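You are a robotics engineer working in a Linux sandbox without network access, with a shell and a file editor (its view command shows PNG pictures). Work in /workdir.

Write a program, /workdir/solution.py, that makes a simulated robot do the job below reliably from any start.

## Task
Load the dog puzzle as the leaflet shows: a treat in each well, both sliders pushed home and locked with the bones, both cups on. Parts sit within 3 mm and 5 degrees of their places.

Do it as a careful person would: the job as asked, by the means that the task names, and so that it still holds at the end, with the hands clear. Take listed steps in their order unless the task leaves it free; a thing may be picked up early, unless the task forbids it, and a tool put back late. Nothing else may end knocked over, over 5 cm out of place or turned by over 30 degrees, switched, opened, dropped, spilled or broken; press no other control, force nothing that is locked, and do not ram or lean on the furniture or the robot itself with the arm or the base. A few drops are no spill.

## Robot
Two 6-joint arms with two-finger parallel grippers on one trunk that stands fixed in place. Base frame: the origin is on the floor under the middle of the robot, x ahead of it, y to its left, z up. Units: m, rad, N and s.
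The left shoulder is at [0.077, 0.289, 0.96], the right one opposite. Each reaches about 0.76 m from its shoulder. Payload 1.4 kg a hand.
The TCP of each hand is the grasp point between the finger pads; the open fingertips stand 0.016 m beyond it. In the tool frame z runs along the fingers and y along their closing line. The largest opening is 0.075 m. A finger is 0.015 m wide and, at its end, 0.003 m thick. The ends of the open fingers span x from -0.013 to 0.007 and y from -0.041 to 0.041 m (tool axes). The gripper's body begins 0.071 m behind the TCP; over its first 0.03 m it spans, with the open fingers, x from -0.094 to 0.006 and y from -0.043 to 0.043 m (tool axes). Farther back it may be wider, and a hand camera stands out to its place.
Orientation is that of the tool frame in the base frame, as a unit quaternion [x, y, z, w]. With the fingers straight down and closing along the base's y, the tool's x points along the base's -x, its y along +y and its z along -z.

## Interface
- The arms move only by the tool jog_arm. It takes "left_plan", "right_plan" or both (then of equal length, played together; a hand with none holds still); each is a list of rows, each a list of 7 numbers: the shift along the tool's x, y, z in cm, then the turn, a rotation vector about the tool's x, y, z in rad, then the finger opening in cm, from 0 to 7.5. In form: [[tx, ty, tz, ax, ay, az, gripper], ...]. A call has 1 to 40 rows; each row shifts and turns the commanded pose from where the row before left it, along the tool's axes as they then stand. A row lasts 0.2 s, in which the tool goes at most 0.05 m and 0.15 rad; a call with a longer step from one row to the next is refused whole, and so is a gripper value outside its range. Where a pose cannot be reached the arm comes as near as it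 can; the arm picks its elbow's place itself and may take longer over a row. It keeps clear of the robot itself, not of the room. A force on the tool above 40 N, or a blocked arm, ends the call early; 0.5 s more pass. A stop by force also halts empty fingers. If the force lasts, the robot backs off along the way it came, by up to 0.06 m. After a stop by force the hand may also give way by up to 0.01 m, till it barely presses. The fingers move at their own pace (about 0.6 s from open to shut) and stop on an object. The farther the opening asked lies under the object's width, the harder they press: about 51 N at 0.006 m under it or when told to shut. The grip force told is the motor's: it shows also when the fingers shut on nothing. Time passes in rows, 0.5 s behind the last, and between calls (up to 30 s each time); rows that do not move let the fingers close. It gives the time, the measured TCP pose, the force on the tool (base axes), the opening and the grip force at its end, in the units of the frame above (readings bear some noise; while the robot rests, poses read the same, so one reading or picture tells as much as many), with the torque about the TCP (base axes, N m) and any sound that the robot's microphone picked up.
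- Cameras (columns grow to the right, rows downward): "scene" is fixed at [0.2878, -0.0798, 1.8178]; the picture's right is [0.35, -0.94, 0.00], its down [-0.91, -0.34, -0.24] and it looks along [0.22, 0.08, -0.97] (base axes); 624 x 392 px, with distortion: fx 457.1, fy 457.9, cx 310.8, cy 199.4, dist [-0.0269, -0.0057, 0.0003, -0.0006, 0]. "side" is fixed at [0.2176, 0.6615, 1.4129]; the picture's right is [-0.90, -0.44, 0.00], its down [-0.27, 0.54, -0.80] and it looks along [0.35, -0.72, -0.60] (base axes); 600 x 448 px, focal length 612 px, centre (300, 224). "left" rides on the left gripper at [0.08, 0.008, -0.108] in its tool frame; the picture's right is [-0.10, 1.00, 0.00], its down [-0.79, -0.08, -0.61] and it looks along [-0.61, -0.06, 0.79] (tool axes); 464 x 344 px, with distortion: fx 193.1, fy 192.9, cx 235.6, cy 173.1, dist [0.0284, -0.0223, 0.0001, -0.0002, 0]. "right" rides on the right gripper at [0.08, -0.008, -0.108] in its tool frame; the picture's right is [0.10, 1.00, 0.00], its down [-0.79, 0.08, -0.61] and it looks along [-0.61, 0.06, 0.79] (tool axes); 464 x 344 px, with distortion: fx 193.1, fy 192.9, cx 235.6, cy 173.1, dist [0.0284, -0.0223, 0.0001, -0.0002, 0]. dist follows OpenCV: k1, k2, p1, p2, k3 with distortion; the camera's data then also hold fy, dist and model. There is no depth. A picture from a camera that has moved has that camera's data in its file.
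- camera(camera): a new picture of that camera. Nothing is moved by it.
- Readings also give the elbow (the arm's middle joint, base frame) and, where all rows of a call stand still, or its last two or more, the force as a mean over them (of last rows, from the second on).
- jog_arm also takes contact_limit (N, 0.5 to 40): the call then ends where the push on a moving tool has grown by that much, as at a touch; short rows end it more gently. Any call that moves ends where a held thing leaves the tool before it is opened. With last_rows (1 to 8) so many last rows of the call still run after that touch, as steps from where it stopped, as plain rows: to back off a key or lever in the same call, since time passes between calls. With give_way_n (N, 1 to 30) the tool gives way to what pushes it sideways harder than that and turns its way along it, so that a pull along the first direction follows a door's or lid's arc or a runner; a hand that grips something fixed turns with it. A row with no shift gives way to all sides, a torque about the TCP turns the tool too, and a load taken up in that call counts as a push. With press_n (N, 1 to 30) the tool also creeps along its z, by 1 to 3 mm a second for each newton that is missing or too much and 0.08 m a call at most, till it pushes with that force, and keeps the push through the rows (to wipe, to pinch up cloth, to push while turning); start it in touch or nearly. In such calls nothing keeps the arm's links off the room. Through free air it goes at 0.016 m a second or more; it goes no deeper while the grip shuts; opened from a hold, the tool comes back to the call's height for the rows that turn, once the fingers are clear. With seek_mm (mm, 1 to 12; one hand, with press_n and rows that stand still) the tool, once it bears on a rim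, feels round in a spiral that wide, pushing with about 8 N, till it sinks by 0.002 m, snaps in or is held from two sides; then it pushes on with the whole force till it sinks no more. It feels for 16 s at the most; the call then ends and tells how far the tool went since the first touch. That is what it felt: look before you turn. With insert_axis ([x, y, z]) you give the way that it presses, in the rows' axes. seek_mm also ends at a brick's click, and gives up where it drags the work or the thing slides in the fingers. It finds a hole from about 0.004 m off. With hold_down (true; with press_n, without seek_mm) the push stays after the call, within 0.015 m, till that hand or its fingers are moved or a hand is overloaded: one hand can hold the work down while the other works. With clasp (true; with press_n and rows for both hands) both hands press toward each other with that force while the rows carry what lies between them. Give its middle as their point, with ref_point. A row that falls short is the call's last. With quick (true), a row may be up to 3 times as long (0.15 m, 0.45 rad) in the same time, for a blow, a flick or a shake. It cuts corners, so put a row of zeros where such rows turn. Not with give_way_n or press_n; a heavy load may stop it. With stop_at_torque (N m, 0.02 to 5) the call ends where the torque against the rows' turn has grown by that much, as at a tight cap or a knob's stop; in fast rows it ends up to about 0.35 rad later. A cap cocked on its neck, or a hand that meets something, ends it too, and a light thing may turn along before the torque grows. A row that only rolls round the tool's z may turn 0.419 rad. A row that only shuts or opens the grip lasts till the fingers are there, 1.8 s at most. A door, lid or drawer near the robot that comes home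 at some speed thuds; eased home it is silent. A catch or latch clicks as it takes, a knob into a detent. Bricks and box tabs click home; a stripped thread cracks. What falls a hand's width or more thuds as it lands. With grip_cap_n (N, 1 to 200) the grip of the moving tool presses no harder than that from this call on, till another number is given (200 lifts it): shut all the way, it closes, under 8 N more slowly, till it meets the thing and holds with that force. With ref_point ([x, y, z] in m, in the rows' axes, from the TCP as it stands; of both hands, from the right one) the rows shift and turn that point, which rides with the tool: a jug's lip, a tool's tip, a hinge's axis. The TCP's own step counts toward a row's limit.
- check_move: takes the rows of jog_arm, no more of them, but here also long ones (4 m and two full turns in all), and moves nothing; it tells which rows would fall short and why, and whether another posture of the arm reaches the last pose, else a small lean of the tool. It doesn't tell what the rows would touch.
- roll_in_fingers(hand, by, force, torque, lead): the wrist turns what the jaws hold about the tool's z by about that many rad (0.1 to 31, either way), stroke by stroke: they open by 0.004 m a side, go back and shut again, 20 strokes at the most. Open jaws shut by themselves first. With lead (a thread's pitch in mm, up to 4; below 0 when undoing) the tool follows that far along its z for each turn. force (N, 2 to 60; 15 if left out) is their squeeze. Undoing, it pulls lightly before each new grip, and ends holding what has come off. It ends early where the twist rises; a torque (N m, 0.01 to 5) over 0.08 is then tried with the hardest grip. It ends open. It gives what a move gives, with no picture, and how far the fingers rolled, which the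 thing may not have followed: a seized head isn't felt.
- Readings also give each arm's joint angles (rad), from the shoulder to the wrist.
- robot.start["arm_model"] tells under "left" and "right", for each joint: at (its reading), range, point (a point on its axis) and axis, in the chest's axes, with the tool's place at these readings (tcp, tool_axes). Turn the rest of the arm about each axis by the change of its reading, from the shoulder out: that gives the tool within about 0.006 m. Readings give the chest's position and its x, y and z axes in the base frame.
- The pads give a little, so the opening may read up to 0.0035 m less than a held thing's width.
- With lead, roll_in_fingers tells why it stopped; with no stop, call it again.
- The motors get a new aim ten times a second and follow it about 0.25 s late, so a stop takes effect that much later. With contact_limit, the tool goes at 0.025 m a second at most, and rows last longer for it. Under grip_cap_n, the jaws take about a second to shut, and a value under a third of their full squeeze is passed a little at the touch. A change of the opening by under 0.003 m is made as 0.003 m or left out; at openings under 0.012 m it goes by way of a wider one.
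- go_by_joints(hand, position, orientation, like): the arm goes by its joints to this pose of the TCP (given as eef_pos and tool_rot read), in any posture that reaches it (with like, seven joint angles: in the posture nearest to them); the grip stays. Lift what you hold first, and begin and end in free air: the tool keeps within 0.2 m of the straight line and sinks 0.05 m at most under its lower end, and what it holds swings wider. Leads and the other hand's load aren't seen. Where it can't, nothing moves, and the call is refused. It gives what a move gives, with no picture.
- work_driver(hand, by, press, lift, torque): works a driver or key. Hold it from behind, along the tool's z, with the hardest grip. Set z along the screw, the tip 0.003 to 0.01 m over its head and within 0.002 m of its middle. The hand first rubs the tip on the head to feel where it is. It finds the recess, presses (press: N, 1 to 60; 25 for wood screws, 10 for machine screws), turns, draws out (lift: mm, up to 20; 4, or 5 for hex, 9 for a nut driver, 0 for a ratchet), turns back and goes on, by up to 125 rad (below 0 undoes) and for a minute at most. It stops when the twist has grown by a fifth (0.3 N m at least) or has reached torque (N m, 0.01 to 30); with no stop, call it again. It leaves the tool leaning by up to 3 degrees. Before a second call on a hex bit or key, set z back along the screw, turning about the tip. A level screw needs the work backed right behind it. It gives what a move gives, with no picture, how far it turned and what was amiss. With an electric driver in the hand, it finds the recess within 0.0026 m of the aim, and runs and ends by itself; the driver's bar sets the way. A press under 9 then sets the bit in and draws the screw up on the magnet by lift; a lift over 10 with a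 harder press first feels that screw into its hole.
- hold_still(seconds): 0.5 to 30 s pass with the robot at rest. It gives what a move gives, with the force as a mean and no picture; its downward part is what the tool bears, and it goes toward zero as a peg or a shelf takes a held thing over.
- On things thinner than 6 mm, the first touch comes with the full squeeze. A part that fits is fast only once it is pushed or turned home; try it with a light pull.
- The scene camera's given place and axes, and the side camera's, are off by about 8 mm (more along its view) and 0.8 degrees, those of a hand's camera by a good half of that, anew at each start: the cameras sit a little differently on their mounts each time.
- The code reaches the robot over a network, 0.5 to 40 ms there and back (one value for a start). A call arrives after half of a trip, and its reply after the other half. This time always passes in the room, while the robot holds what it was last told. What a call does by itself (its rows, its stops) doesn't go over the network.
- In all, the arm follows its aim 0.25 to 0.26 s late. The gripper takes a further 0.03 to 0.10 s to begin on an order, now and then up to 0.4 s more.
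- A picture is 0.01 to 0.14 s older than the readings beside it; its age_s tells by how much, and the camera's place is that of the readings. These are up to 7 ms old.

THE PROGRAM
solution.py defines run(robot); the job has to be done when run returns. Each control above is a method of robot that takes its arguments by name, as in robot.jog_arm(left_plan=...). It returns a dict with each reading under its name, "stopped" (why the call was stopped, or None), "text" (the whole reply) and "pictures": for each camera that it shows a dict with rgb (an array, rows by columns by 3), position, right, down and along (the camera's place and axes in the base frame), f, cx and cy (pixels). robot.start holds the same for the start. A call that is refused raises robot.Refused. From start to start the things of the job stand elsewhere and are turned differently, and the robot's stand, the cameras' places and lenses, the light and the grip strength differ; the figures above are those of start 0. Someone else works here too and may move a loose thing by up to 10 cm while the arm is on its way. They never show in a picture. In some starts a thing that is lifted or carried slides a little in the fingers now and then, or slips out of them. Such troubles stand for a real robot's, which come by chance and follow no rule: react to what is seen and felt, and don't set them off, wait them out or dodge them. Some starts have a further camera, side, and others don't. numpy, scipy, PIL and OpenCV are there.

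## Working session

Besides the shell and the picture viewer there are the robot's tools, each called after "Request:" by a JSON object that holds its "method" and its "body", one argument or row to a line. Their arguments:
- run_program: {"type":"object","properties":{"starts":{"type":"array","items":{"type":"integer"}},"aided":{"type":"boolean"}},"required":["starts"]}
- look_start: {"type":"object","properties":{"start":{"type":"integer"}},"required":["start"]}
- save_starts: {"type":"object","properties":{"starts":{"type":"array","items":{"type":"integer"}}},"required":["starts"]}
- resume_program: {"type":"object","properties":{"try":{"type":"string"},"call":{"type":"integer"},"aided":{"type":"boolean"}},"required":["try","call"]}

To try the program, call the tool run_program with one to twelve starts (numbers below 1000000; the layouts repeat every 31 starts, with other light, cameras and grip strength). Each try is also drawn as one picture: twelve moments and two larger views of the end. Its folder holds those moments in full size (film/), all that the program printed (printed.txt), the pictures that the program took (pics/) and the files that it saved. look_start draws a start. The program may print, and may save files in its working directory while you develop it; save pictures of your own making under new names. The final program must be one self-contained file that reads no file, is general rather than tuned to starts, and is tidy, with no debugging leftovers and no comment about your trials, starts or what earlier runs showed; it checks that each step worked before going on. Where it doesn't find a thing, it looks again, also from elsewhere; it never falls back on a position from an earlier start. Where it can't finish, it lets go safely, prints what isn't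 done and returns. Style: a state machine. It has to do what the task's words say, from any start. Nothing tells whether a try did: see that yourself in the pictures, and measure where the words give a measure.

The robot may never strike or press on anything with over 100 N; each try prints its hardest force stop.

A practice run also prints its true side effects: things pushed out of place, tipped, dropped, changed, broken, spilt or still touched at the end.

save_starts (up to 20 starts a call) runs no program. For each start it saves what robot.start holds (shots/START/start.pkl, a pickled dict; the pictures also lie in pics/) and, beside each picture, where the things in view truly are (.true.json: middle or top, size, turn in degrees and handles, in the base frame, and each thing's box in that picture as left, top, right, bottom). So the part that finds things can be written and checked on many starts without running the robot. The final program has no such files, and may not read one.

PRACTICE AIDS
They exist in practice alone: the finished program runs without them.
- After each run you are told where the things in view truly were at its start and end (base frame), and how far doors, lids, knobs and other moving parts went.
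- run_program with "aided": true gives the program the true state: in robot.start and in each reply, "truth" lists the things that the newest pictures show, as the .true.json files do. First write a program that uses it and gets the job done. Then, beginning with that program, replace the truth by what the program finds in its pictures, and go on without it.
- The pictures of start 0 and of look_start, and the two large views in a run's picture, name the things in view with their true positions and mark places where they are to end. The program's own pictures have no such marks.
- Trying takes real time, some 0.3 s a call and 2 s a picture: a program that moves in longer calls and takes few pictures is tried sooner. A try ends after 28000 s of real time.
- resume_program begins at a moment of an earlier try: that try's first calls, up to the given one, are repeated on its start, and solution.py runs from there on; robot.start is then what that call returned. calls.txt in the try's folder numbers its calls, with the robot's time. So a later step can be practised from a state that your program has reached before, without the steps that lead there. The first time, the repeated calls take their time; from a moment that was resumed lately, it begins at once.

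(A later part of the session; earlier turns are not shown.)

```bash
cd /workdir && cat src/10_geometry.py src/20_shapes.py src/30_picture.py
```

```text
from collections import Counter
from contextlib import suppress
from dataclasses import dataclass
from enum import Enum, auto

import cv2
import numpy as np
from numpy.linalg import inv, norm
from scipy.spatial import ConvexHull
from scipy.spatial.transform import Rotation

MM = 0.001
DEG = np.pi / 180
UP = np.array([0.0, 0.0, 1.0])
TABLE_Z = 0.740


# ---------------------------------------------------------------- geometry

def rot(vector):
    return cv2.Rodrigues(np.array(vector, float))[0]


def rotvec(matrix):
    return Rotation.from_matrix(matrix).as_rotvec()


def about(axis, angle):
    """Rotations about the x, y or z axis (0, 1, 2), one for each angle."""
    out = np.zeros(np.shape(angle) + (3, 3))
    a, b = (axis + 1) % 3, (axis + 2) % 3
    out[..., axis, axis] = 1
    out[..., a, a] = out[..., b, b] = np.cos(angle)
    out[..., b, a], out[..., a, b] = np.sin(angle), -np.sin(angle)
    return out


def pose(matrix=np.eye(3), place=(0, 0, 0)):
    out = np.zeros(np.shape(matrix)[:-2] + (4, 4))
    out[..., :3, :3], out[..., :3, 3], out[..., 3, 3] = matrix, place, 1
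    return out


def shift(*place):
    return pose(place=np.ravel(place))


def flat(x, y, z, yaw=0.0):
    return pose(rot([0, 0, yaw]), (x, y, z))


def from_twist(twist):
    """A pose from (rotation vector, shift)."""
    return pose(rot(twist[:3]), twist[3:])


def to_twist(frame):
    return np.r_[rotvec(frame[:3, :3]), frame[:3, 3]]


def raised(frame, height):
    return shift(0, 0, height) @ frame


def between(start, end, share):
    turn = rotvec(end[:3, :3] @ start[:3, :3].T)
    return pose(rot(share * turn) @ start[:3, :3], start[:3, 3] + share * (end - start)[:3, 3])


def apart(a, b):
    """The distance and the angle between two poses."""
    return norm((a - b)[:3, 3]), norm(rotvec(a[:3, :3].T @ b[:3, :3]))


def carry(frame, points):
    return np.asarray(points) @ frame[:3, :3].T + frame[:3, 3]


def squared(matrix):
    """The rotation nearest to a rounded matrix."""
    u, _, v = np.linalg.svd(matrix)
    return u @ v


def unit(vectors):
    return vectors / np.maximum(norm(vectors, axis=-1, keepdims=True), 1e-12)


def yaw_of(frame):
    return np.arctan2(frame[1, 0], frame[0, 0])


def tilt_of(frame):
    return np.arccos(np.clip(frame[2, 2], -1, 1))


def wrap(angle, period=2 * np.pi):
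    return (angle + period / 2) % period - period / 2


def ramp(value, low, high):
    return np.clip((value - low) / (high - low), 0, 1)


def box_distance(points, half, corner=0.0):
    """Signed distance in the plane from a centred rectangle with round corners."""
    return prism_distance(*(np.abs(points[..., k]) - half[k] + corner for k in (0, 1))) - corner


def prism_distance(beside, above):
    """Signed distance from an upright prism, given those from its walls and from its top."""
    return np.sqrt(np.maximum(beside, 0) ** 2 + np.maximum(above, 0) ** 2) + np.minimum(np.maximum(beside, above), 0)


def inside_hull(planes, points, margin=0.0):
    return (points @ planes[:, :-1].T + planes[:, -1]).max(-1) < margin


def hides(planes, eye, points, margin=0.0):
    """Whether a convex body, given by its planes, lies between the eye and each point."""
    at_eye = planes[:, :3] @ eye + planes[:, 3] - margin
    rate = (points - eye) @ planes[:, :3].T
    cut = -at_eye / np.where(np.abs(rate) < 1e-12, 1e-12, rate)
    enter = np.where(rate < 0, cut, 0).max(1)
    leave = np.where(rate >= 0, cut, 1).min(1)
    return np.maximum(enter, 0) < np.minimum(leave, 1)


# ---------------------------------------------------------------- shapes (written in mm)

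def arc(radius, z, x=0.0, y=0.0, count=32, start=0.0, end=2 * np.pi, stretch=1.0):
    """Points along a level arc, each followed by its outward direction."""
    turn = start + (np.arange(count) + 0.5) / count * (end - start)
    points = np.c_[x + radius * np.cos(turn), y + stretch * radius * np.sin(turn), np.full(count, z)]
    return np.c_[points * MM, unit(np.c_[np.cos(turn), np.sin(turn) / stretch, np.zeros(count)])]


def line(a, b, z, count):
    """Points along a level line, each followed by the direction to the line's right."""
    share = (np.arange(count)[:, None] + 1) / (count + 1)
    points = np.c_[np.multiply(a, 1 - share) + np.multiply(b, share), np.full(count, z)]
    return np.c_[points * MM, np.tile(unit(np.array([b[1] - a[1], a[0] - b[0], 0.0])), (count, 1))]


def mirrored(rows, axes="x"):
    for axis in axes:
        signs = np.ones(rows.shape[1])
        signs[["xy".index(axis), 3 + "xy".index(axis)]] = -1
        rows = np.vstack([rows, rows * signs])
    return rows


def turned(*profile, x=0.0, y=0.0, count=32):
    """The corners of a round body with the given (radius, height) profile."""
    return np.vstack([arc(radius, z, x, y, count)[:, :3] for radius, z in profile])


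def block(xs, ys, zs):
    return np.array([[x, y, z] for x in xs for y in ys for z in zs]) * MM


def planes_of(corners):
    return np.unique(ConvexHull(corners).equations.round(6), axis=0)


def chroma(rgb):
    """Red against green, yellow against blue, and the brightness."""
    light = rgb.mean(-1)
    red, green, blue = np.moveaxis(rgb, -1, 0)
    return (red - green) / (light + 20), ((red + green) / 2 - blue) / (light + 20), light


def like_board(rgb):
    a, b, _ = chroma(rgb)
    return ramp(-a, 0.08, 0.18) * ramp(-b, -0.18, -0.05)


def like_wood(rgb):
    a, b, _ = chroma(rgb)
    return ramp(a, 0.07, 0.12) * ramp(2.6 * a - b, -0.05, 0.05)


def like_metal(rgb):
    a, b, _ = chroma(rgb)
    return ramp(-np.abs(a), -0.16, -0.1) * ramp(-np.abs(b), -0.32, -0.22)


def like_cup(rgb):
    a, b, _ = chroma(rgb)
    return ramp(-a, -0.06, 0.04) * ramp(b, 0.18, 0.32)


def like_slider(rgb):
    a, b, light = chroma(rgb)
    return np.maximum(ramp(a * (light + 20), 35, 60), ramp(a, 0.45, 0.65)) * ramp(b, 0.2, 0.35)


def like_treat(rgb):
    a, b, light = chroma(rgb)
    shade = 1 - 0.7 * ramp(-light, -45, -15)
    return ramp(a, 0.04 * shade, 0.14 * shade) * ramp(b, -0.05, 0.08 * shade)


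def like_bone(rgb):
    a, b, light = chroma(rgb)
    return ramp(-np.abs(a - 0.02), -0.2, -0.11) * ramp(-np.abs(b - 0.08), -0.36, -0.24) * ramp(light, 35, 70)


class Kind:
    """A kind of part. Its frame stands on its foot, z up, x along its length."""

    def __init__(self, name, like, pieces, face, rims, period, colour_weight):
        self.name, self.like, self.pieces = name, like, pieces
        self.face = face                        # the level outline by which it is searched for
        self.rims = np.vstack([face, *rims])    # all level edges that show from above
        self.period = period                    # the turn after which it looks the same; 0: round
        self.colour_weight = colour_weight
        self.planes = [planes_of(piece) for piece in pieces]
        self.corners = np.vstack(pieces)
        self.height = self.corners[:, 2].max()
        self.radius = norm(self.corners[:, :2], axis=1).max()
        self.foot = pieces[0][:, 1].max()       # half the width of what it stands on


QUARTERS = [(1, 1), (1, -1), (-1, 1), (-1, -1)]

TREAT = Kind("treat", like_treat, [turned((11.5, 0), (11.5, 9.5), (7, 12))],
             arc(11.4, 9.6, count=48), [], 0, 0.0)
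SLIDER = Kind("slider", like_slider,
              [np.vstack([turned((5, 0), (5, 5.5), x=20.55 * i, y=16.75 * j, count=12) for i, j in QUARTERS]),
               turned((8.3, 5.5), (8.3, 26))],
              mirrored(np.vstack([line((25.55, 0), (25.55, 16.75), 5.5, 12), line((20.55, 21.75), (0, 21.75), 5.5, 14),
                                  arc(5, 5.5, 20.55, 16.75, 4, 0, np.pi / 2)]), "xy"),
              [arc(8.25, 26)], np.pi, 0.5)
BONE = Kind("bone", like_bone,
            [turned((8, 0), (10, 2.3), (10, 30)), block((-16, 16), (-7, 7), (30, 42))]
            + [turned((6.5, 30), (6.5, 42), x=16 * i, y=5.5 * j, count=16) for i, j in QUARTERS],
            mirrored(np.vstack([line((9.5, 7), (0, 7), 42, 6), arc(6.5, 42, 16, 5.5, 16, -0.8, 2.7)]), "xy"),
            [], np.pi, 0.15)
CUP = Kind("cup", like_cup,
           [turned((25, 0), (26.2, 1.5), (26.2, 15), (23.3, 23.7), (9.1, 31), count=48), turned((9.2, 31), (9.2, 44.9))],
           arc(23.3, 23.7, count=64), [arc(9.2, 44.9)], 0, 0.7)
KNOB_RADIUS = 8.3 * MM
KINDS = [CUP, SLIDER, BONE, TREAT]

# The board's frame lies in the middle of its top, x along its length, the channels towards +y.
BOARD_HALF = np.array([150.1, 95.3]) * MM
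BOARD_HEIGHT = 34 * MM
CHANNEL_Y, CHANNEL_FLOOR = 46.0, -10.0
ENTRY_X, LIP_X, END_X = 26.2, 84.9, 138.3
ENTRY_HALF, LIP_HALF = 22.65, 17.75
HOLE_X, HOLE_RADIUS, HOLE_FLOOR = 73.5, 10.25, -25.0
WELL_X, WELL_RADIUS, WELL_FLOOR = 112.0, 16.7, -25.0
SEAT_X, SEAT_Y, SEAT_RADIUS, SEAT_FLOOR = 87.9, -48.2, 27.0, -6.2
CUP_WELL_RADIUS, CUP_WELL_FLOOR = 17.8, -14.0
TRAY_HALF = np.array([115.0, 125.0]) * MM
TRAY_FLOOR, TRAY_RIM = 4 * MM, 12 * MM
OUTER, RECESS, PAINT = range(3)


def board_edges():
    """Rows of: point, direction to the darker or outer side, sort of edge."""
    low, high = CHANNEL_Y - ENTRY_HALF, CHANNEL_Y + ENTRY_HALF
    near, far = CHANNEL_Y - LIP_HALF, CHANNEL_Y + LIP_HALF
    inward = np.array([1, 1, 1, -1, -1, -1])
    sorts = {
        OUTER: [line((133.2, 95.3), (0, 95.3), 0, 30), line((0, -95.3), (133.2, -95.3), 0, 30),
                line((150.1, -78.4), (150.1, 78.4), 0, 36), arc(16.9, 0, 133.2, 78.4, 5, 0, np.pi / 2),
                arc(16.9, 0, 133.2, -78.4, 5, -np.pi / 2, 0)],
        RECESS: [line((ENTRY_X, high), (LIP_X, high), 0, 20), line((LIP_X, low), (ENTRY_X, low), 0, 20),
                 line((LIP_X, far), (END_X, far), 0, 20), line((END_X, near), (LIP_X, near), 0, 20),
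                 line((ENTRY_X, low), (ENTRY_X, high), 0, 16), line((END_X, far), (END_X, near), 0, 13),
                 arc(HOLE_RADIUS, CHANNEL_FLOOR, HOLE_X, CHANNEL_Y, 24) * inward,
                 arc(WELL_RADIUS, CHANNEL_FLOOR, WELL_X, CHANNEL_Y, 32) * inward,
                 arc(SEAT_RADIUS, 0, SEAT_X, SEAT_Y, 60) * inward,
                 arc(CUP_WELL_RADIUS, SEAT_FLOOR, SEAT_X, SEAT_Y, 36) * inward],
        PAINT: [arc(11.3, 0, 0, -42.95, 14, -np.pi / 2, np.pi / 2, stretch=0.81),
                arc(4.5, 0, 5.5, -21.95, 14, stretch=1.33), arc(4.5, 0, 14.6, -30.85, 14, stretch=1.33)]}
    return mirrored(np.vstack([np.c_[rows, np.full(len(rows), sort)] for sort in sorts for rows in sorts[sort]]))


BOARD_EDGES = board_edges()


def recesses(points):
    """The board's recesses from the shallowest on, each as its signed distance in the plane and its floor."""
    x, y = np.abs(points[..., 0]) / MM, points[..., 1] / MM
    entry, lips = (prism_distance(np.maximum(ENTRY_X - x, x - end), np.abs(y - CHANNEL_Y) - half)
                   for end, half in ((LIP_X, ENTRY_HALF), (END_X, LIP_HALF)))
    seat, hole, well = (np.hypot(x - a, y - b) for a, b in ((SEAT_X, SEAT_Y), (HOLE_X, CHANNEL_Y), (WELL_X, CHANNEL_Y)))
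    rows = [(seat - SEAT_RADIUS, SEAT_FLOOR), (np.minimum(entry, lips), CHANNEL_FLOOR),
            (seat - CUP_WELL_RADIUS, CUP_WELL_FLOOR), (np.minimum(hole - HOLE_RADIUS, well - WELL_RADIUS), WELL_FLOOR)]
    return [(distance * MM, floor * MM) for distance, floor in rows]


def board_height(points, radius=0.0):
    """The height at which a disc would rest at each place."""
    height = np.where(box_distance(points, BOARD_HALF, 17 * MM) > radius, -BOARD_HEIGHT, 0.0)
    for distance, floor in recesses(points):
        height = np.where(distance < -radius, floor, height)
    return height


def board_distance(points):
    beside, z = box_distance(points, BOARD_HALF, 17 * MM), points[..., 2]
    nearest = np.inf
    for distance, floor in recesses(points)[::-1]:
        nearest = np.minimum(nearest, prism_distance(beside, z - floor))
        beside = np.maximum(beside, -distance)
    return np.minimum(nearest, prism_distance(beside, z))


def board_hides(eye, points):
    hidden = np.zeros(len(points), bool)
    for level in np.array([0, SEAT_FLOOR, CHANNEL_FLOOR]) * MM:
        crossing = points + (eye - points) * (level - points[:, 2:]) / (eye[2] - points[:, 2:])
        hidden |= (points[:, 2] < level - 1 * MM) & (board_height(crossing, 0.7 * MM) >= level)
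    return hidden


# The hand, in the tool's frame.
WIDE_OPEN = 75 * MM
PAD = np.array([-2.5, 0, 9.5]) * MM          # the middle of the fingertips
DOWNWARD = np.diag([-1.0, 1.0, -1.0])


def hand_pieces(opening):
    """Convex bodies that cover the fingers and the gripper at this opening."""
    gap = opening / MM / 2
    sections = [block((-8, 5), (gap, gap + 3.2), (16,)), block((-24, 4), (gap, gap + 8.5), (-6,)),
                block((-46, 4), (gap, gap + 20), (-31,)), block((-62, 4), (gap, gap + 33), (-58,))]
    finger = [np.vstack(pair) for pair in zip(sections, sections[1:])]
    rack = block((-72, 6), (-gap - 33, gap + 33), (-58, -71))
    body = block((-94, 8), (-62, 62), (-71, -110))
    return finger + [piece * (1, -1, 1) for piece in finger] + [rack, body]


def hand_points(opening):
    """Points on the fingers, the gripper and its camera."""
    rod = block((0, 78), (-14, 14), (-108, -124))
    camera = block((-13, 13), (-22, 22), (1, -25)) @ about(1, -37.7 * DEG).T + np.array([80, 0, -108]) * MM
    points = []
    for corners in [*hand_pieces(opening), rod, camera]:
        lattice = np.stack(np.meshgrid(*[np.linspace(0, 1, 4)] * 3), -1).reshape(-1, 1, 3)
        lattice = lattice[(lattice % 1 == 0).any(-1).ravel()]
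        points.append(np.prod(1 - np.abs(lattice - block(*[(0, 1)] * 3) / MM), -1) @ corners)
    return np.vstack(points)


def finger_outline(opening):
    """The fingertips' outline as the hand's camera sees it: points, tangents, outward directions."""
    corners = np.array([[-36.2, 1.05, -20.6], [-8.4, 0.55, 15.4], [4.2, 0.55, 15.4],
                        [4.2, 3.3, 15.4], [1.7, 9.1, -6.6], [1.7, 19.0, -30.6]]) * MM
    rows = []
    for k, (count, away) in enumerate([(14, (0, -1, 0)), (4, (0, -1, 0)), (2, UP), (10, (0, 1, 0)), (14, (0, 1, 0))]):
        for point in np.linspace(corners[k], corners[k + 1], count + 2)[1:-1]:
            rows.append([point + (0, opening / 2, 0), unit(corners[k + 1] - corners[k]), away])
    rows = np.array(rows)
    return np.concatenate([rows, rows * (1, -1, 1)]).transpose(1, 0, 2)


# ---------------------------------------------------------------- pictures

LIKELY, SURE = 0.22, 0.5        # merits of a fit


class Picture:
    """One picture with its lens. Poses called `seen` are given in the camera's frame."""

    def __init__(self, data):
        self.data = data
        self.rgb = cv2.GaussianBlur(np.asarray(data["rgb"], np.float32), (0, 0), 0.6)
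        self.size = np.array(self.rgb.shape[1::-1])
        self.focal = np.array([data["f"], data.get("fy", data["f"])])
        self.centre = np.array([data["cx"], data["cy"]])
        self.dist = np.array(data.get("dist", np.zeros(5)), float)
        axes = np.c_[data["right"], data["down"], data["along"]]
        self.told = pose(squared(axes), data["position"])
        self.camera = self.told
        self.blockers = []          # the gripper's pieces, as planes
        self.board = None           # the board's pose, where it may hide things

    def project(self, points):
        xy = points[..., :2] / np.maximum(points[..., 2:], 0.005)
        x, y = xy[..., 0], xy[..., 1]
        k1, k2, p1, p2, k3 = self.dist
        r2 = np.minimum(x * x + y * y, 2.6)
        radial = 1 + r2 * (k1 + r2 * (k2 + r2 * k3))
        bent = np.stack([x * radial + 2 * p1 * x * y + p2 * (r2 + 2 * x * x),
                         y * radial + 2 * p2 * x * y + p1 * (r2 + 2 * y * y)], -1)
        return bent * self.focal + self.centre

    def sample(self, pixels, image=None):
        pixels = np.asarray(pixels, np.float32)
        return cv2.remap(self.rgb if image is None else image, pixels[..., 0], pixels[..., 1],
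                         cv2.INTER_CUBIC, borderMode=cv2.BORDER_REPLICATE)

    def shows(self, points, others=()):
        """Which points (camera frame) lie in the picture, behind neither the gripper nor other bodies."""
        pixels = self.project(points)
        good = (points[:, 2] > 0.03) & (pixels > 3).all(1) & (pixels < self.size - 4).all(1)
        for planes in [*self.blockers, *others]:
            good[good] = ~hides(planes, np.zeros(3), points[good], 1.0 * MM)
        if self.board is not None:
            local = inv(self.board) @ self.camera
            good[good] = ~board_hides(local[:3, 3], carry(local, points[good]))
        return good

    def from_above(self, middle, half, z, cell):
        """The picture laid on the level plane at height z: colours, what is valid, and the places."""
        xs, ys = (np.arange(-round(h / cell), round(h / cell) + 1) * cell + m for m, h in zip(middle, half))
        places = np.stack(np.meshgrid(xs, ys, [z]), -1)[:, :, 0]
        points = carry(inv(self.camera), places)
        coarse = points[::3, ::3]
        valid = self.shows(coarse.reshape(-1, 3)).reshape(coarse.shape[:2])
        valid = cv2.erode(valid.astype(np.uint8), np.ones((2, 2))).repeat(3, 0).repeat(3, 1)
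        return self.sample(self.project(points)), valid[:len(ys), :len(xs)] > 0, places

    def clarity(self, pixels, normals):
        """How plainly the picture has edges across these normals: near 1 on a real outline, near 0 on a pattern."""
        steps = np.stack([normals, -normals, normals[:, ::-1] * (1, -1), normals[:, ::-1] * (-1, 1)], 1)
        level = np.log(np.maximum(self.sample(pixels[:, None] + steps), 0) + 15)
        across, along = (((level[:, k] - level[:, k + 1]) ** 2).sum(-1) for k in (0, 2))
        return float(np.mean((across - along) / (across + along + 0.12 ** 2)))

    def find_edges(self, pixels, normals, reach, judge):
        """Look along each normal for the best edge; give its place and whether there is one.

        judge(inner, outer, step) rates the colours on the two sides of each possible edge.
        """
        along = np.arange(-reach - 2, reach + 2.01, 0.5)
        colours = self.sample(pixels[:, None] + normals[:, None] * along[:, None])
        step = colours[:, 5:-3] - colours[:, 3:-5]
        strength, fitness = judge(colours[:, :-8], colours[:, 8:], step)
        peak = np.zeros(strength.shape, bool)
        peak[:, 1:-1] = (strength[:, 1:-1] >= strength[:, 2:]) & (strength[:, 1:-1] > strength[:, :-2])
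        along = along[4:-4]
        score = np.sqrt(np.maximum(strength, 0)) * fitness * peak * np.exp(-0.7 * (along / reach) ** 2)
        rows, best = np.arange(len(pixels)), np.clip(score.argmax(1), 1, len(along) - 2)
        before, at, after = (strength[rows, best + k] for k in (-1, 0, 1))
        offset = along[best] + 0.25 * np.clip((before - after) / np.minimum(before - 2 * at + after, -1e-6), -1, 1)
        return pixels + normals * offset[:, None], (score[rows, best] > 0.5) & (at > 2.5)


@dataclass
class Fit:
    seen: np.ndarray
    agree: int = 0              # edge points that lie on the model
    share: float = 0.0          # their share of the points that should show
    clarity: float = 0.0
    anchor: np.ndarray = None   # the frame in which the information is given
    information: np.ndarray = None

    @property
    def merit(self):
        return self.share * self.clarity if self.agree >= 14 else 0.0


def best_fit(fits):
    """The best of some fits, which are made only till one is beyond doubt."""
    best = next(fits)
    while best.merit < SURE and (fit := next(fits, None)):
        best = max(best, fit, key=lambda fit: fit.merit)
    return best


def fit_edges(picture, seen, outline, reaches, sigma, anchor=None, prior=None):
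    """Move a model till its outline lies on the picture's edges.

    outline(seen) gives model points, their normals in the picture and a judge for find_edges.
    The pose stays near `prior` by `sigma` (3 turns, 3 shifts) in the frame `anchor`.
    """
    prior = seen if prior is None else prior
    anchor = prior if anchor is None else anchor
    base = inv(anchor) @ prior
    twist = to_twist(inv(anchor) @ seen @ inv(base))
    stiffness = np.diag(1 / np.square(sigma))
    for reach in reaches:
        points, all_normals, judge = outline(seen)
        if len(points) < 8:
            return Fit(seen)
        edges, found = picture.find_edges(picture.project(carry(seen, points)), all_normals, reach, judge)
        local, edges, normals = carry(base, points[found]), edges[found], all_normals[found]
        for _ in range(4):
            arms = local @ rot(twist[:3]).T
            placed = carry(anchor, arms + twist[3:])
            pixels = picture.project(placed)
            miss = ((pixels - edges) * normals).sum(1)
            slope = np.stack([((picture.project(placed + 1e-6 * axis) - pixels) * normals).sum(1)
                              for axis in anchor[:3, :3].T], 1) / 1e-6
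            jacobian = np.c_[np.cross(arms, slope), slope]
            weight = 1 / (1 + (miss / (0.4 * reach)) ** 2) ** 2 / (0.4 * reach) ** 2
            information = jacobian.T @ (jacobian * weight[:, None])
            change = -np.linalg.solve(information + stiffness, jacobian.T @ (weight * miss) + stiffness @ twist)
            twist = np.r_[rotvec(rot(change[:3]) @ rot(twist[:3])), twist[3:] + change[3:]]
        seen = anchor @ from_twist(twist) @ base
    agree = int((np.abs(miss) < 0.8).sum())
    clarity = picture.clarity(picture.project(carry(seen, points)), all_normals)
    return Fit(seen, agree, agree / len(points), clarity, anchor, information)


def outward(picture, seen, points, tangents, away):
    """Normals in the picture of model edges, pointing to the side of `away`."""
    pixels = picture.project(carry(seen, points))
    run = picture.project(carry(seen, points + 1e-4 * tangents)) - pixels
    normals = unit(np.c_[run[:, 1], -run[:, 0]])
    side = ((picture.project(carry(seen, points + 1e-4 * away)) - pixels) * normals).sum(1)
    return normals * np.where(side < 0, -1, 1)[:, None]


def silhouette(picture, seen, pieces, others=(), spacing=1.5):
    """Model points on the outer outline of a body of convex pieces, with their normals."""
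    hulls = []
    for piece in pieces:
        pixels = picture.project(carry(seen, piece))
        order = cv2.convexHull(pixels.astype(np.float32), returnPoints=False).ravel()
        order = np.r_[order, order[0]]
        sides = np.diff(pixels[order], axis=0)
        normals = unit(np.c_[sides[:, 1], -sides[:, 0]])
        lines = np.c_[normals, -(normals * pixels[order[:-1]]).sum(1)]
        length = np.r_[0, np.cumsum(norm(sides, axis=1))]
        at = np.linspace(0, length[-1], int(np.clip(length[-1] / spacing, 4, 400)), endpoint=False)
        side = np.searchsorted(length, at, "right") - 1
        share = ((at - length[side]) / (length[side + 1] - length[side]))[:, None]
        hulls.append((piece[order[side]] * (1 - share) + piece[order[side + 1]] * share, normals[side], lines))
    kept = []
    for points, normals, own in hulls:
        beyond = picture.project(carry(seen, points)) + normals
        free = picture.shows(carry(seen, points), others)
        for _, _, lines in hulls:
            if lines is not own:
                free &= ~inside_hull(lines, beyond, 0.3)
        kept.append(np.c_[points, normals][free])
    kept = np.vstack(kept)
    return kept[:, :3], kept[:, 3:]
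```

```bash
cd /workdir && cat src/40_finders.py src/50_arm.py
```

```text
# ---------------------------------------------------------------- finding the board, the fingers and the parts

def bodies(kind, seen):
    """The planes of a part's pieces in the camera's frame."""
    return [planes @ inv(seen) for planes in kind.planes]


def fit_board(picture, seen, reaches, sigma, others=(), anchor=None, prior=None):
    def outline(seen):
        points, away, sort = BOARD_EDGES[:, :3], BOARD_EDGES[:, 3:6], BOARD_EDGES[:, 6]
        eye = inv(seen)[:3, 3]
        keep = picture.shows(carry(seen, points), others) & ~board_hides(eye, points)
        points, away, sort = points[keep], away[keep], sort[keep, None]
        skyline = (sort == OUTER) & (((eye - points) * away).sum(1, keepdims=True) < 0)

        def judge(inner, outer, step):
            before, after = like_board(inner), like_board(outer)
            teal = step[..., 0] - step[..., 1:].mean(-1)
            fitness = np.where(sort == PAINT, after * (inner[..., 0] > 1.3 * outer[..., 0]),
                               before * np.where(skyline, 1 - after, after))
            return np.where(skyline, teal, -step.mean(-1)), fitness

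        return points, outward(picture, seen, points, np.cross(away, UP), away), judge

    return fit_edges(picture, seen, outline, reaches, sigma, anchor, prior)


def fit_fingers(picture, seen, opening):
    points, tangents, away = finger_outline(opening)

    def judge(inner, outer, step):
        a, b, light = chroma(inner)
        dark_grey = ramp(-np.hypot(a, b), -0.32, -0.17) * ramp(-light, -120, -80)
        return norm(step, axis=-1), dark_grey * ramp(norm(outer - inner, axis=-1), 8, 25)

    def outline(seen):
        return points, outward(picture, seen, points, tangents, away), judge

    return fit_edges(picture, seen, outline, (14, 10, 7, 5, 3, 2), [0.4 * DEG] * 3 + [5 * MM] * 3)


def on_outline(picture, seen, pieces, points):
    """Which of a body's points lie on its outer outline."""
    pixels = picture.project(carry(seen, points))
    within = np.zeros(len(points), bool)
    for piece in pieces:
        within |= inside_hull(ConvexHull(picture.project(carry(seen, piece))).equations, pixels, -1.2)
    return ~within


def fit_part(picture, kind, seen, reaches, sigma, anchor=None, prior=None, others=()):
    def outline(seen):
        eye = inv(seen)[:3, 3]
        points, away = kind.rims[:, :3], kind.rims[:, 3:]
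        keep = picture.shows(carry(seen, points), others) & (eye[2] > points[:, 2])
        for planes in kind.planes:
            keep &= ~hides(planes, eye, points + 0.6 * MM * (away + UP))
        keep &= ~on_outline(picture, seen, kind.pieces, points)
        points, away = points[keep], away[keep]
        outer_points, outer_normals = silhouette(picture, seen, kind.pieces, others)
        normals = np.vstack([outward(picture, seen, points, np.cross(away, UP), away), outer_normals])
        within = np.arange(len(normals))[:, None] < len(points)

        def judge(inner, outer, step):
            beyond = kind.like(outer)
            return norm(step, axis=-1), kind.like(inner) * np.where(within, 0.4 + 0.6 * beyond, 1 - 0.6 * beyond)

        return np.vstack([points, outer_points]), normals, judge

    return fit_edges(picture, seen, outline, reaches, sigma, anchor, prior)


def match_face(picture, kind, middle, half, floor, cell):
    """Rate every place round `middle` for an upright part. Gives the scores, the best yaws and the places."""
    rgb, valid, places = picture.from_above(middle, half, floor + kind.face[0, 2], cell)
    level = np.log(np.maximum(rgb, 0) + 25)
    gx, gy = (cv2.Sobel(level, cv2.CV_32F, *order) / 8 for order in ((1, 0), (0, 1)))
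    energy = (gx * gx + gy * gy).sum(-1) + (18 * cell) ** 2 + 0.012 ** 2
    directions = [(gx * gx - gy * gy).sum(-1) / energy * valid, 2 * (gx * gy).sum(-1) / energy * valid]
    colour = (kind.like(rgb) * valid).astype(np.float32)
    radius = int(kind.radius / cell + 6 * MM / cell) + 1
    grid = np.stack(np.meshgrid(*[np.arange(-radius, radius + 1)] * 2), -1)
    scores = []
    yaws = np.arange(0, kind.period, 10 * DEG) if kind.period else np.zeros(1)
    for yaw in yaws:
        points, away = (kind.face[:, k:k + 3] @ rot([0, 0, yaw]).T for k in (0, 3))
        offsets = grid[:, :, None] - points[:, :2] / cell
        near = np.prod(np.maximum(1 - np.abs(offsets), 0), -1) / len(points)
        angle = 2 * np.arctan2(away[:, 1], away[:, 0])
        edge = sum(cv2.filter2D(image, -1, (near @ wave(angle)).astype(np.float32))
                   for image, wave in zip(directions, (np.cos, np.sin)))
        nearest = norm(offsets, axis=-1).argmin(-1)
        beyond = ((grid * cell - points[nearest, :2]) * away[nearest, :2]).sum(-1)
        inner, outer = (cv2.filter2D(colour, -1, (zone / zone.sum()).astype(np.float32))
                        for zone in (beyond < -1.5 * MM, (beyond > 2 * MM) & (beyond < 6 * MM)))
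        scores.append(ramp(inner, 0.2, 0.6) * ((1 - kind.colour_weight) * edge + kind.colour_weight * (inner - outer)))
    return np.max(scores, 0), yaws[np.argmax(scores, 0)], places


def peaks(scores, yaws, places, floor, least, spacing):
    """The best matches as (score, pose), no two nearer than `spacing`."""
    scores, found = scores.copy(), []
    while scores.max() > least and len(found) < 8:
        best = np.unravel_index(scores.argmax(), scores.shape)
        found.append((float(scores[best]), flat(*places[best][:2], floor, yaws[best])))
        scores[norm(places - places[best], axis=-1) < spacing] = 0
    return found


def match_rectangle(mask, valid, places, half, cell):
    """The pose of the rectangle that a mask fills best, and how well."""
    image = ((2 * mask - 1) * valid).astype(np.float32)
    radius = int(norm(half) / cell) + 6
    grid = np.stack(np.meshgrid(*[np.arange(-radius, radius + 1) * cell] * 2), -1)

    def rate(yaw):
        beyond = box_distance(grid @ rot([0, 0, yaw])[:2, :2], half, 15 * MM)
        inner, outer = (beyond < 0) & (beyond > -0.04), (beyond > 0) & (beyond < 0.012)
        scores = cv2.filter2D(image, -1, (0.7 * inner / inner.sum() - 0.3 * outer / outer.sum()).astype(np.float32))
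        best = np.unravel_index(scores.argmax(), scores.shape)
        return float(scores[best]), yaw, tuple(places[best])

    _, yaw, _ = max(map(rate, np.arange(0, np.pi, 6 * DEG)))
    score, yaw, place = max(map(rate, yaw + np.arange(-4, 5) * DEG))
    return score, flat(*place, yaw)


def search_board(picture, middle, half, reaches, sigma, others=()):
    """Find the board anywhere in a region, whichever way round it lies."""
    rgb, valid, places = picture.from_above(middle, half, TABLE_Z + BOARD_HEIGHT, 4 * MM)
    _, rough = match_rectangle(like_board(rgb), valid, places, BOARD_HALF, 4 * MM)
    guesses = [inv(picture.camera) @ rough @ flat(0, 0, 0, turn) for turn in (0, np.pi)]
    return max((fit_board(picture, seen, reaches, sigma, others, seen) for seen in guesses),
               key=lambda fit: fit.agree)


# ---------------------------------------------------------------- the arms
# The joints, in order: turn, shoulder, elbow, wrist pitch, wrist sway, roll.

SHOULDER_OUT, UPPER_ARM, FOREARM, FOREARM_BEND, WRIST_LINK = 0.020, 0.2640, 0.2522, 0.2401, 0.0740
WRIST_TO_TCP = np.array([0.0440, 0.0, 0.1663])
JOINT_LOW = np.array([-1.8, -1.535, 0.35, -1.535, -1.535, -2.059])
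JOINT_HIGH = np.array([1.8, 2.059, 3.05, 1.535, 1.535, 2.059])

# How a real arm differs from its readings: what to expect of each term, and how sure that is.
OFFSET, WANDER, SAG, PLAY, STAND, MOUNT = range(6)
ERROR_MEAN = np.array([[0] * 6, [0] * 6, [0, 23, 44, 14, 17, 0], [2.9, 1.2, 0.8, 0.8, 1.5, 1.3], [0] * 6, [0] * 6]) / 1e3
ERROR_SIGMA = np.array([[25, 30, 30, 50, 30, 30], [1.5, 1.5, 2, 2.5, 2.5, 2.5], [0, 12, 20, 15, 15, 0], [0.8] * 6,
                        [15, 15, 3, 8, 8, 8], [8, 8, 8, 4, 4, 4]]) / 1e3


def forward(joints):
    turn, shoulder, elbow, pitch, sway, roll = np.moveaxis(joints, -1, 0)
    links = [(UPPER_ARM, shoulder), (FOREARM, shoulder + elbow - FOREARM_BEND), (WRIST_LINK, shoulder + elbow + pitch)]
    out = SHOULDER_OUT + sum(length * np.sin(angle) for length, angle in links)
    up = sum(length * np.cos(angle) for length, angle in links)
    matrix = about(2, turn) @ about(1, shoulder + elbow + pitch) @ about(0, sway) @ about(2, roll)
    return pose(matrix, np.stack([out * np.cos(turn), out * np.sin(turn), up], -1) + matrix @ WRIST_TO_TCP)


def inverse(frame):
    """The joints for a tool pose; beyond its reach the arm is stretched out."""
    x, y, z = np.moveaxis(frame[..., :3, 3] - frame[..., :3, :3] @ WRIST_TO_TCP, -1, 0)
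    turn = np.arctan2(y, x)
    m = about(2, -turn) @ frame[..., :3, :3]
    hand = np.arctan2(m[..., 0, 2], m[..., 2, 2]) % (2 * np.pi)
    out, up = np.hypot(x, y) - SHOULDER_OUT - WRIST_LINK * np.sin(hand), z - WRIST_LINK * np.cos(hand)
    bend = np.arccos(np.clip((out ** 2 + up ** 2 - UPPER_ARM ** 2 - FOREARM ** 2) / (2 * UPPER_ARM * FOREARM), -1, 1))
    shoulder = np.arctan2(out, up) - np.arctan2(FOREARM * np.sin(bend), UPPER_ARM + FOREARM * np.cos(bend))
    elbow = bend + FOREARM_BEND
    return np.stack([turn, shoulder, elbow, hand - shoulder - elbow, np.arcsin(np.clip(-m[..., 1, 2], -1, 1)),
                     np.arctan2(m[..., 1, 0], m[..., 1, 1])], -1)


def joint_room(joints):
    return np.minimum(joints - JOINT_LOW, JOINT_HIGH - joints).min(-1)


def joint_loads(joints):
    """The arm's own weight on each joint, up to a factor."""
    _, shoulder, elbow, pitch, sway, roll = np.moveaxis(joints, -1, 0)
    hand = shoulder + elbow + pitch
    lever = about(0, sway) @ about(2, roll) @ np.array([0.022, 0, 0.1]) + (0, 0, WRIST_LINK)
    upper, fore = UPPER_ARM * np.sin(shoulder), FOREARM * np.sin(shoulder + elbow - FOREARM_BEND)
    last = lever[..., 0] * np.cos(hand) + lever[..., 2] * np.sin(hand)
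    return np.stack([0 * hand, 2.5 * upper + 1.5 * fore + 0.5 * last, 1.5 * fore + 0.5 * last, 5 * last,
                     -5 * lever[..., 1] * np.cos(hand), 0 * hand], -1)


class Belief:
    """A Kalman filter for what no reading tells: the errors of both arms, and the board's place."""

    def __init__(self):
        self.mean = np.r_[ERROR_MEAN.ravel(), ERROR_MEAN.ravel(), 0, 0, 0]
        self.cov = np.diag(np.r_[ERROR_SIGMA.ravel(), ERROR_SIGMA.ravel(), 1, 1, 1] ** 2)
        self.of_arm = dict(zip(("left", "right"), np.arange(72).reshape(2, 6, 6)))
        self.of_board = np.arange(72, 75)

    def board(self, state=None):
        x, y, yaw = (self.mean if state is None else state)[self.of_board]
        return flat(x, y, TABLE_Z + BOARD_HEIGHT, yaw)

    def fade(self, index, kept, sigma):
        """Keep only a share of what is known about some terms."""
        self.mean[index] *= kept
        self.cov[index] *= kept
        self.cov[:, index] *= kept
        self.loosen(index, np.sqrt(1 - kept ** 2) * np.asarray(sigma))

    def loosen(self, index, sigma):
        self.cov[index, index] += np.square(sigma)

    def put_board(self, frame):
        self.fade(self.of_board, 0, (0.012, 0.012, 2 * DEG))
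        self.mean[self.of_board] = *frame[:2, 3], yaw_of(frame)

    def update(self, predict, fit, noise, gate=np.inf):
        """Take in a fitted pose unless it is too surprising; predict(state) gives the pose to expect."""
        def miss(state):
            return to_twist(inv(fit.anchor) @ fit.seen @ inv(predict(state)) @ fit.anchor)

        state = self.mean
        for _ in range(2):
            now = miss(state)
            slope = np.stack([now - miss(state + step) for step in 1e-6 * np.eye(len(state))], 1) / 1e-6
            spread = slope @ self.cov @ slope.T + noise
            news = now + slope @ (state - self.mean)
            gain = self.cov @ slope.T @ inv(spread)
            state = self.mean + gain @ news
        if news @ inv(spread) @ news > gate:
            return False
        self.mean, self.cov = state, self.cov - gain @ spread @ gain.T
        return True


class Trouble(Exception):
    """A move ended early."""


class Lag:
    """How far a joint rests short of its aim: a droop, and a friction against the way it came. Learnt on the way."""

    def __init__(self):
        self.terms = np.r_[np.zeros(6), 2.5, 7, 5, 5.5, 4, 4.5] / 1e3
        self.cov = np.diag(np.square(np.r_[1.5, 4, 4, 3, 2, 2, 1.2, 3, 3, 2, 2, 2] / 1e3))

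    def of(self, heading):
        return self.terms[:6] + heading * self.terms[6:]

    def learn(self, joints, heading, lag):
        steps = inv(forward(joints)) @ forward(joints + 1e-5 * np.eye(6))
        to_joints = inv(np.stack([to_twist(step) for step in steps], 1) / 1e-5)
        noise = to_joints @ np.diag(np.square([0.002] * 3 + [0.6 * MM] * 3)) @ to_joints.T
        noise += np.diag(np.where(heading == 0, 1, 0.002) ** 2)
        slope = np.c_[np.eye(6), np.diag(heading)]
        self.cov += np.diag(np.r_[np.full(6, 0.0004), np.full(6, 0.0001)] ** 2)
        news, spread = lag - self.of(heading), slope @ self.cov @ slope.T + noise
        gain = self.cov @ slope.T @ inv(spread) / max(1, news @ inv(spread) @ news / 10)
        self.terms += gain @ news
        self.cov -= gain @ slope @ self.cov


def eased(corners, pace):
    """Joints at even steps along a list of joints; the last steps grow ever shorter."""
    frames = forward(corners)
    lengths = [distance + 0.3 * angle + 1e-9 for distance, angle in map(apart, frames[:-1], frames[1:])]
    along = np.r_[0, np.cumsum(np.maximum(lengths, 0.25 * np.abs(np.diff(corners, axis=0)).max(1)))]
    stops, step = [along[-1]], 0.8 * MM
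    while stops[0] > 0:
        stops.insert(0, max(stops[0] - min(step, pace), 0))
        step *= 1.8
    return np.stack([np.interp(stops, along, column) for column in corners.T], 1)


class Arm:
    """One arm. Its methods take and give true poses of the tool, as well as the belief knows them."""

    def __init__(self, robot, side, belief):
        self.robot, self.side, self.belief, self.index = robot, side, belief, belief.of_arm[side]
        self.mirror = -1 if side == "left" else 1
        points = robot.start["arm_model"][side]["point"]
        self.base = shift(np.add(robot.start["chest position"], (*points[0][:2], points[1][2])))
        self.reply = robot.start
        self.joints = self.joints_read()
        self.aim, self.aim_known = self.joints, False
        self.slack = np.zeros(6)                # where each joint lies in its play, from -1 to 1
        self.lag = Lag()
        self.opening = WIDE_OPEN
        self.mount = inv(self.base @ forward(self.joints)) @ Picture(robot.start["pictures"][side]).told

    def read(self, name):
        return self.reply[f"{self.side}_{name}"]

    def joints_read(self):
        turn, shoulder, _, elbow, pitch, sway, roll = self.read("joint angles")
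        return np.array([self.mirror * turn, shoulder, elbow, pitch, self.mirror * (sway - np.pi / 2), self.mirror * roll])

    def errors(self, state=None):
        return (self.belief.mean if state is None else state)[self.index]

    def pose(self, state=None, joints=None):
        errors, joints = self.errors(state), self.joints if joints is None else joints
        true = joints + errors[OFFSET] + errors[WANDER] + errors[SAG] * joint_loads(joints) + errors[PLAY] * self.slack
        return self.base @ from_twist(errors[STAND]) @ forward(true)

    def lens(self, state=None):
        """The hand's camera in the tool's frame."""
        return self.mount @ from_twist(self.errors(state)[MOUNT])

    def joints_for(self, frames):
        errors = self.errors()
        true = inverse(inv(self.base @ from_twist(errors[STAND])) @ frames)
        joints = unloaded = true - errors[OFFSET] - errors[WANDER] - errors[PLAY] * self.slack
        for _ in range(3):
            joints = unloaded - errors[SAG] * joint_loads(joints)
        return joints

    def reaches(self, frames, room=0.05):
        return joint_room(self.joints_for(frames)) > room

    def take(self, reply):
        self.reply, before = reply, self.joints
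        self.joints = self.joints_read()
        step = self.joints - before
        self.belief.fade(self.index[WANDER], np.exp(-norm(step) / 0.3 - 0.05), ERROR_SIGMA[WANDER])
        self.slack = np.clip(self.slack - step / ERROR_MEAN[PLAY], -1, 1)

    def jog(self, rows, **options):
        """Play rows of (turn, shift) with the present opening. Tells why they ended early, if they did."""
        plan = [[*map(float, np.r_[100 * row[3:], row[:3]]), round(100 * self.opening, 2)] for row in rows]
        self.take(self.robot.jog_arm(**{f"{self.side}_plan": plan}, **options))
        early = self.reply["stopped"] or next((key for key in self.reply if "out of reach" in key), None)
        if early:
            self.aim, self.aim_known = self.joints + self.lag.of(0), False
        return early

    def follow(self, path, pace=0.04, free=True):
        """Move through a list of joints, leading each joint by its lag and its play."""
        aims, last, lead, heading = [self.aim], self.joints, self.aim - self.joints, np.zeros(6)
        for joints in path:
            moves = np.abs(joints - last) > 0.0008
            heading, last = np.where(moves, np.sign(joints - last), heading), np.where(moves, joints, last)
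            play = np.abs(self.errors()[PLAY]) * (heading + self.slack)
            lead = np.where(moves, self.lag.of(heading) + play, lead)
            aims.append(np.clip(last + lead, JOINT_LOW + 0.003, JOINT_HIGH - 0.003))
        frames = forward(eased(np.array(aims), pace))
        rows = [to_twist(step) for step in inv(frames[:-1]) @ frames[1:]]
        self.aim = aims[-1]
        for first in range(0, len(rows), 40):
            early = self.jog(rows[first:first + 40])
            if early:
                raise Trouble(early)
        if len(path) > 2:
            self.slack = np.where(heading != 0, -heading, self.slack)
        if free and self.aim_known:
            self.lag.learn(self.joints, heading, self.aim - self.joints)

    def line(self, start, end):
        distance, angle = apart(start, end)
        count = int(max(distance / 0.012, angle / 0.1)) + 1
        return [self.joints_for(between(start, end, (k + 1) / count)) for k in range(count)]

    def move(self, *goals, pace=0.015, free=True):
        """Go through poses in straight lines."""
        corners = [self.pose(), *goals]
        self.follow([joints for ends in zip(corners, corners[1:]) for joints in self.line(*ends)], pace, free)

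    def miss(self, goal):
        """What the fingertips lack to be at a goal."""
        return carry(goal, PAD) - carry(self.pose(), PAD)

    def is_at(self, goal, tolerance):
        return norm(self.miss(goal) * (1, 1, 0.6)) < tolerance and apart(goal, self.pose())[1] < 1.2 * DEG

    def lower(self, *goals):
        """Come down through free air. The arm is so soft that what it lands on shows only in how high it stays."""
        self.move(*goals)
        if self.miss(goals[-1])[2] < -6 * MM:
            raise Trouble("something is under the hand")

    def settle(self, goal, tolerance):
        """Get to a pose close by. Friction spoils short moves, so each try comes down on it afresh."""
        aim = goal
        for _ in range(4):
            self.lower(raised(aim, 10 * MM), aim)
            if self.is_at(goal, tolerance):
                break
            aim = shift(np.clip(0.5 * self.miss(goal), -1 * MM, 1 * MM)) @ aim

    def go_by_joints(self, joints):
        """Go through free air to a pose that is given whole, after which the aim is known again."""
        goal = self.base @ forward(joints)
        turn, shoulder, elbow, pitch, sway, roll = map(float, joints)
        self.take(self.robot.go_by_joints(
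            hand=self.side, position=goal[:3, 3].tolist(), orientation=Rotation.from_matrix(goal[:3, :3]).as_quat().tolist(),
            like=[self.mirror * turn, shoulder, 0.0, elbow, pitch, np.pi / 2 + self.mirror * sway, self.mirror * roll]))
        self.aim, self.aim_known = joints, not self.reply["stopped"]

    def grip(self, opening, force=None):
        self.opening = float(np.clip(opening, 0, WIDE_OPEN))
        for _ in range(5):
            before = self.read("opening")
            self.jog([np.zeros(6)], **({"grip_cap_n": force} if force else {}))
            if min(abs(self.read("opening") - other) for other in (before, self.opening)) < 0.6 * MM:
                break

    def look(self):
        picture = Picture(self.robot.camera(camera=self.side)["pictures"][self.side])
        picture.camera = self.pose() @ self.lens()
        picture.blockers = [planes_of(piece) @ self.lens() for piece in hand_pieces(self.read("opening"))]
        return picture
```

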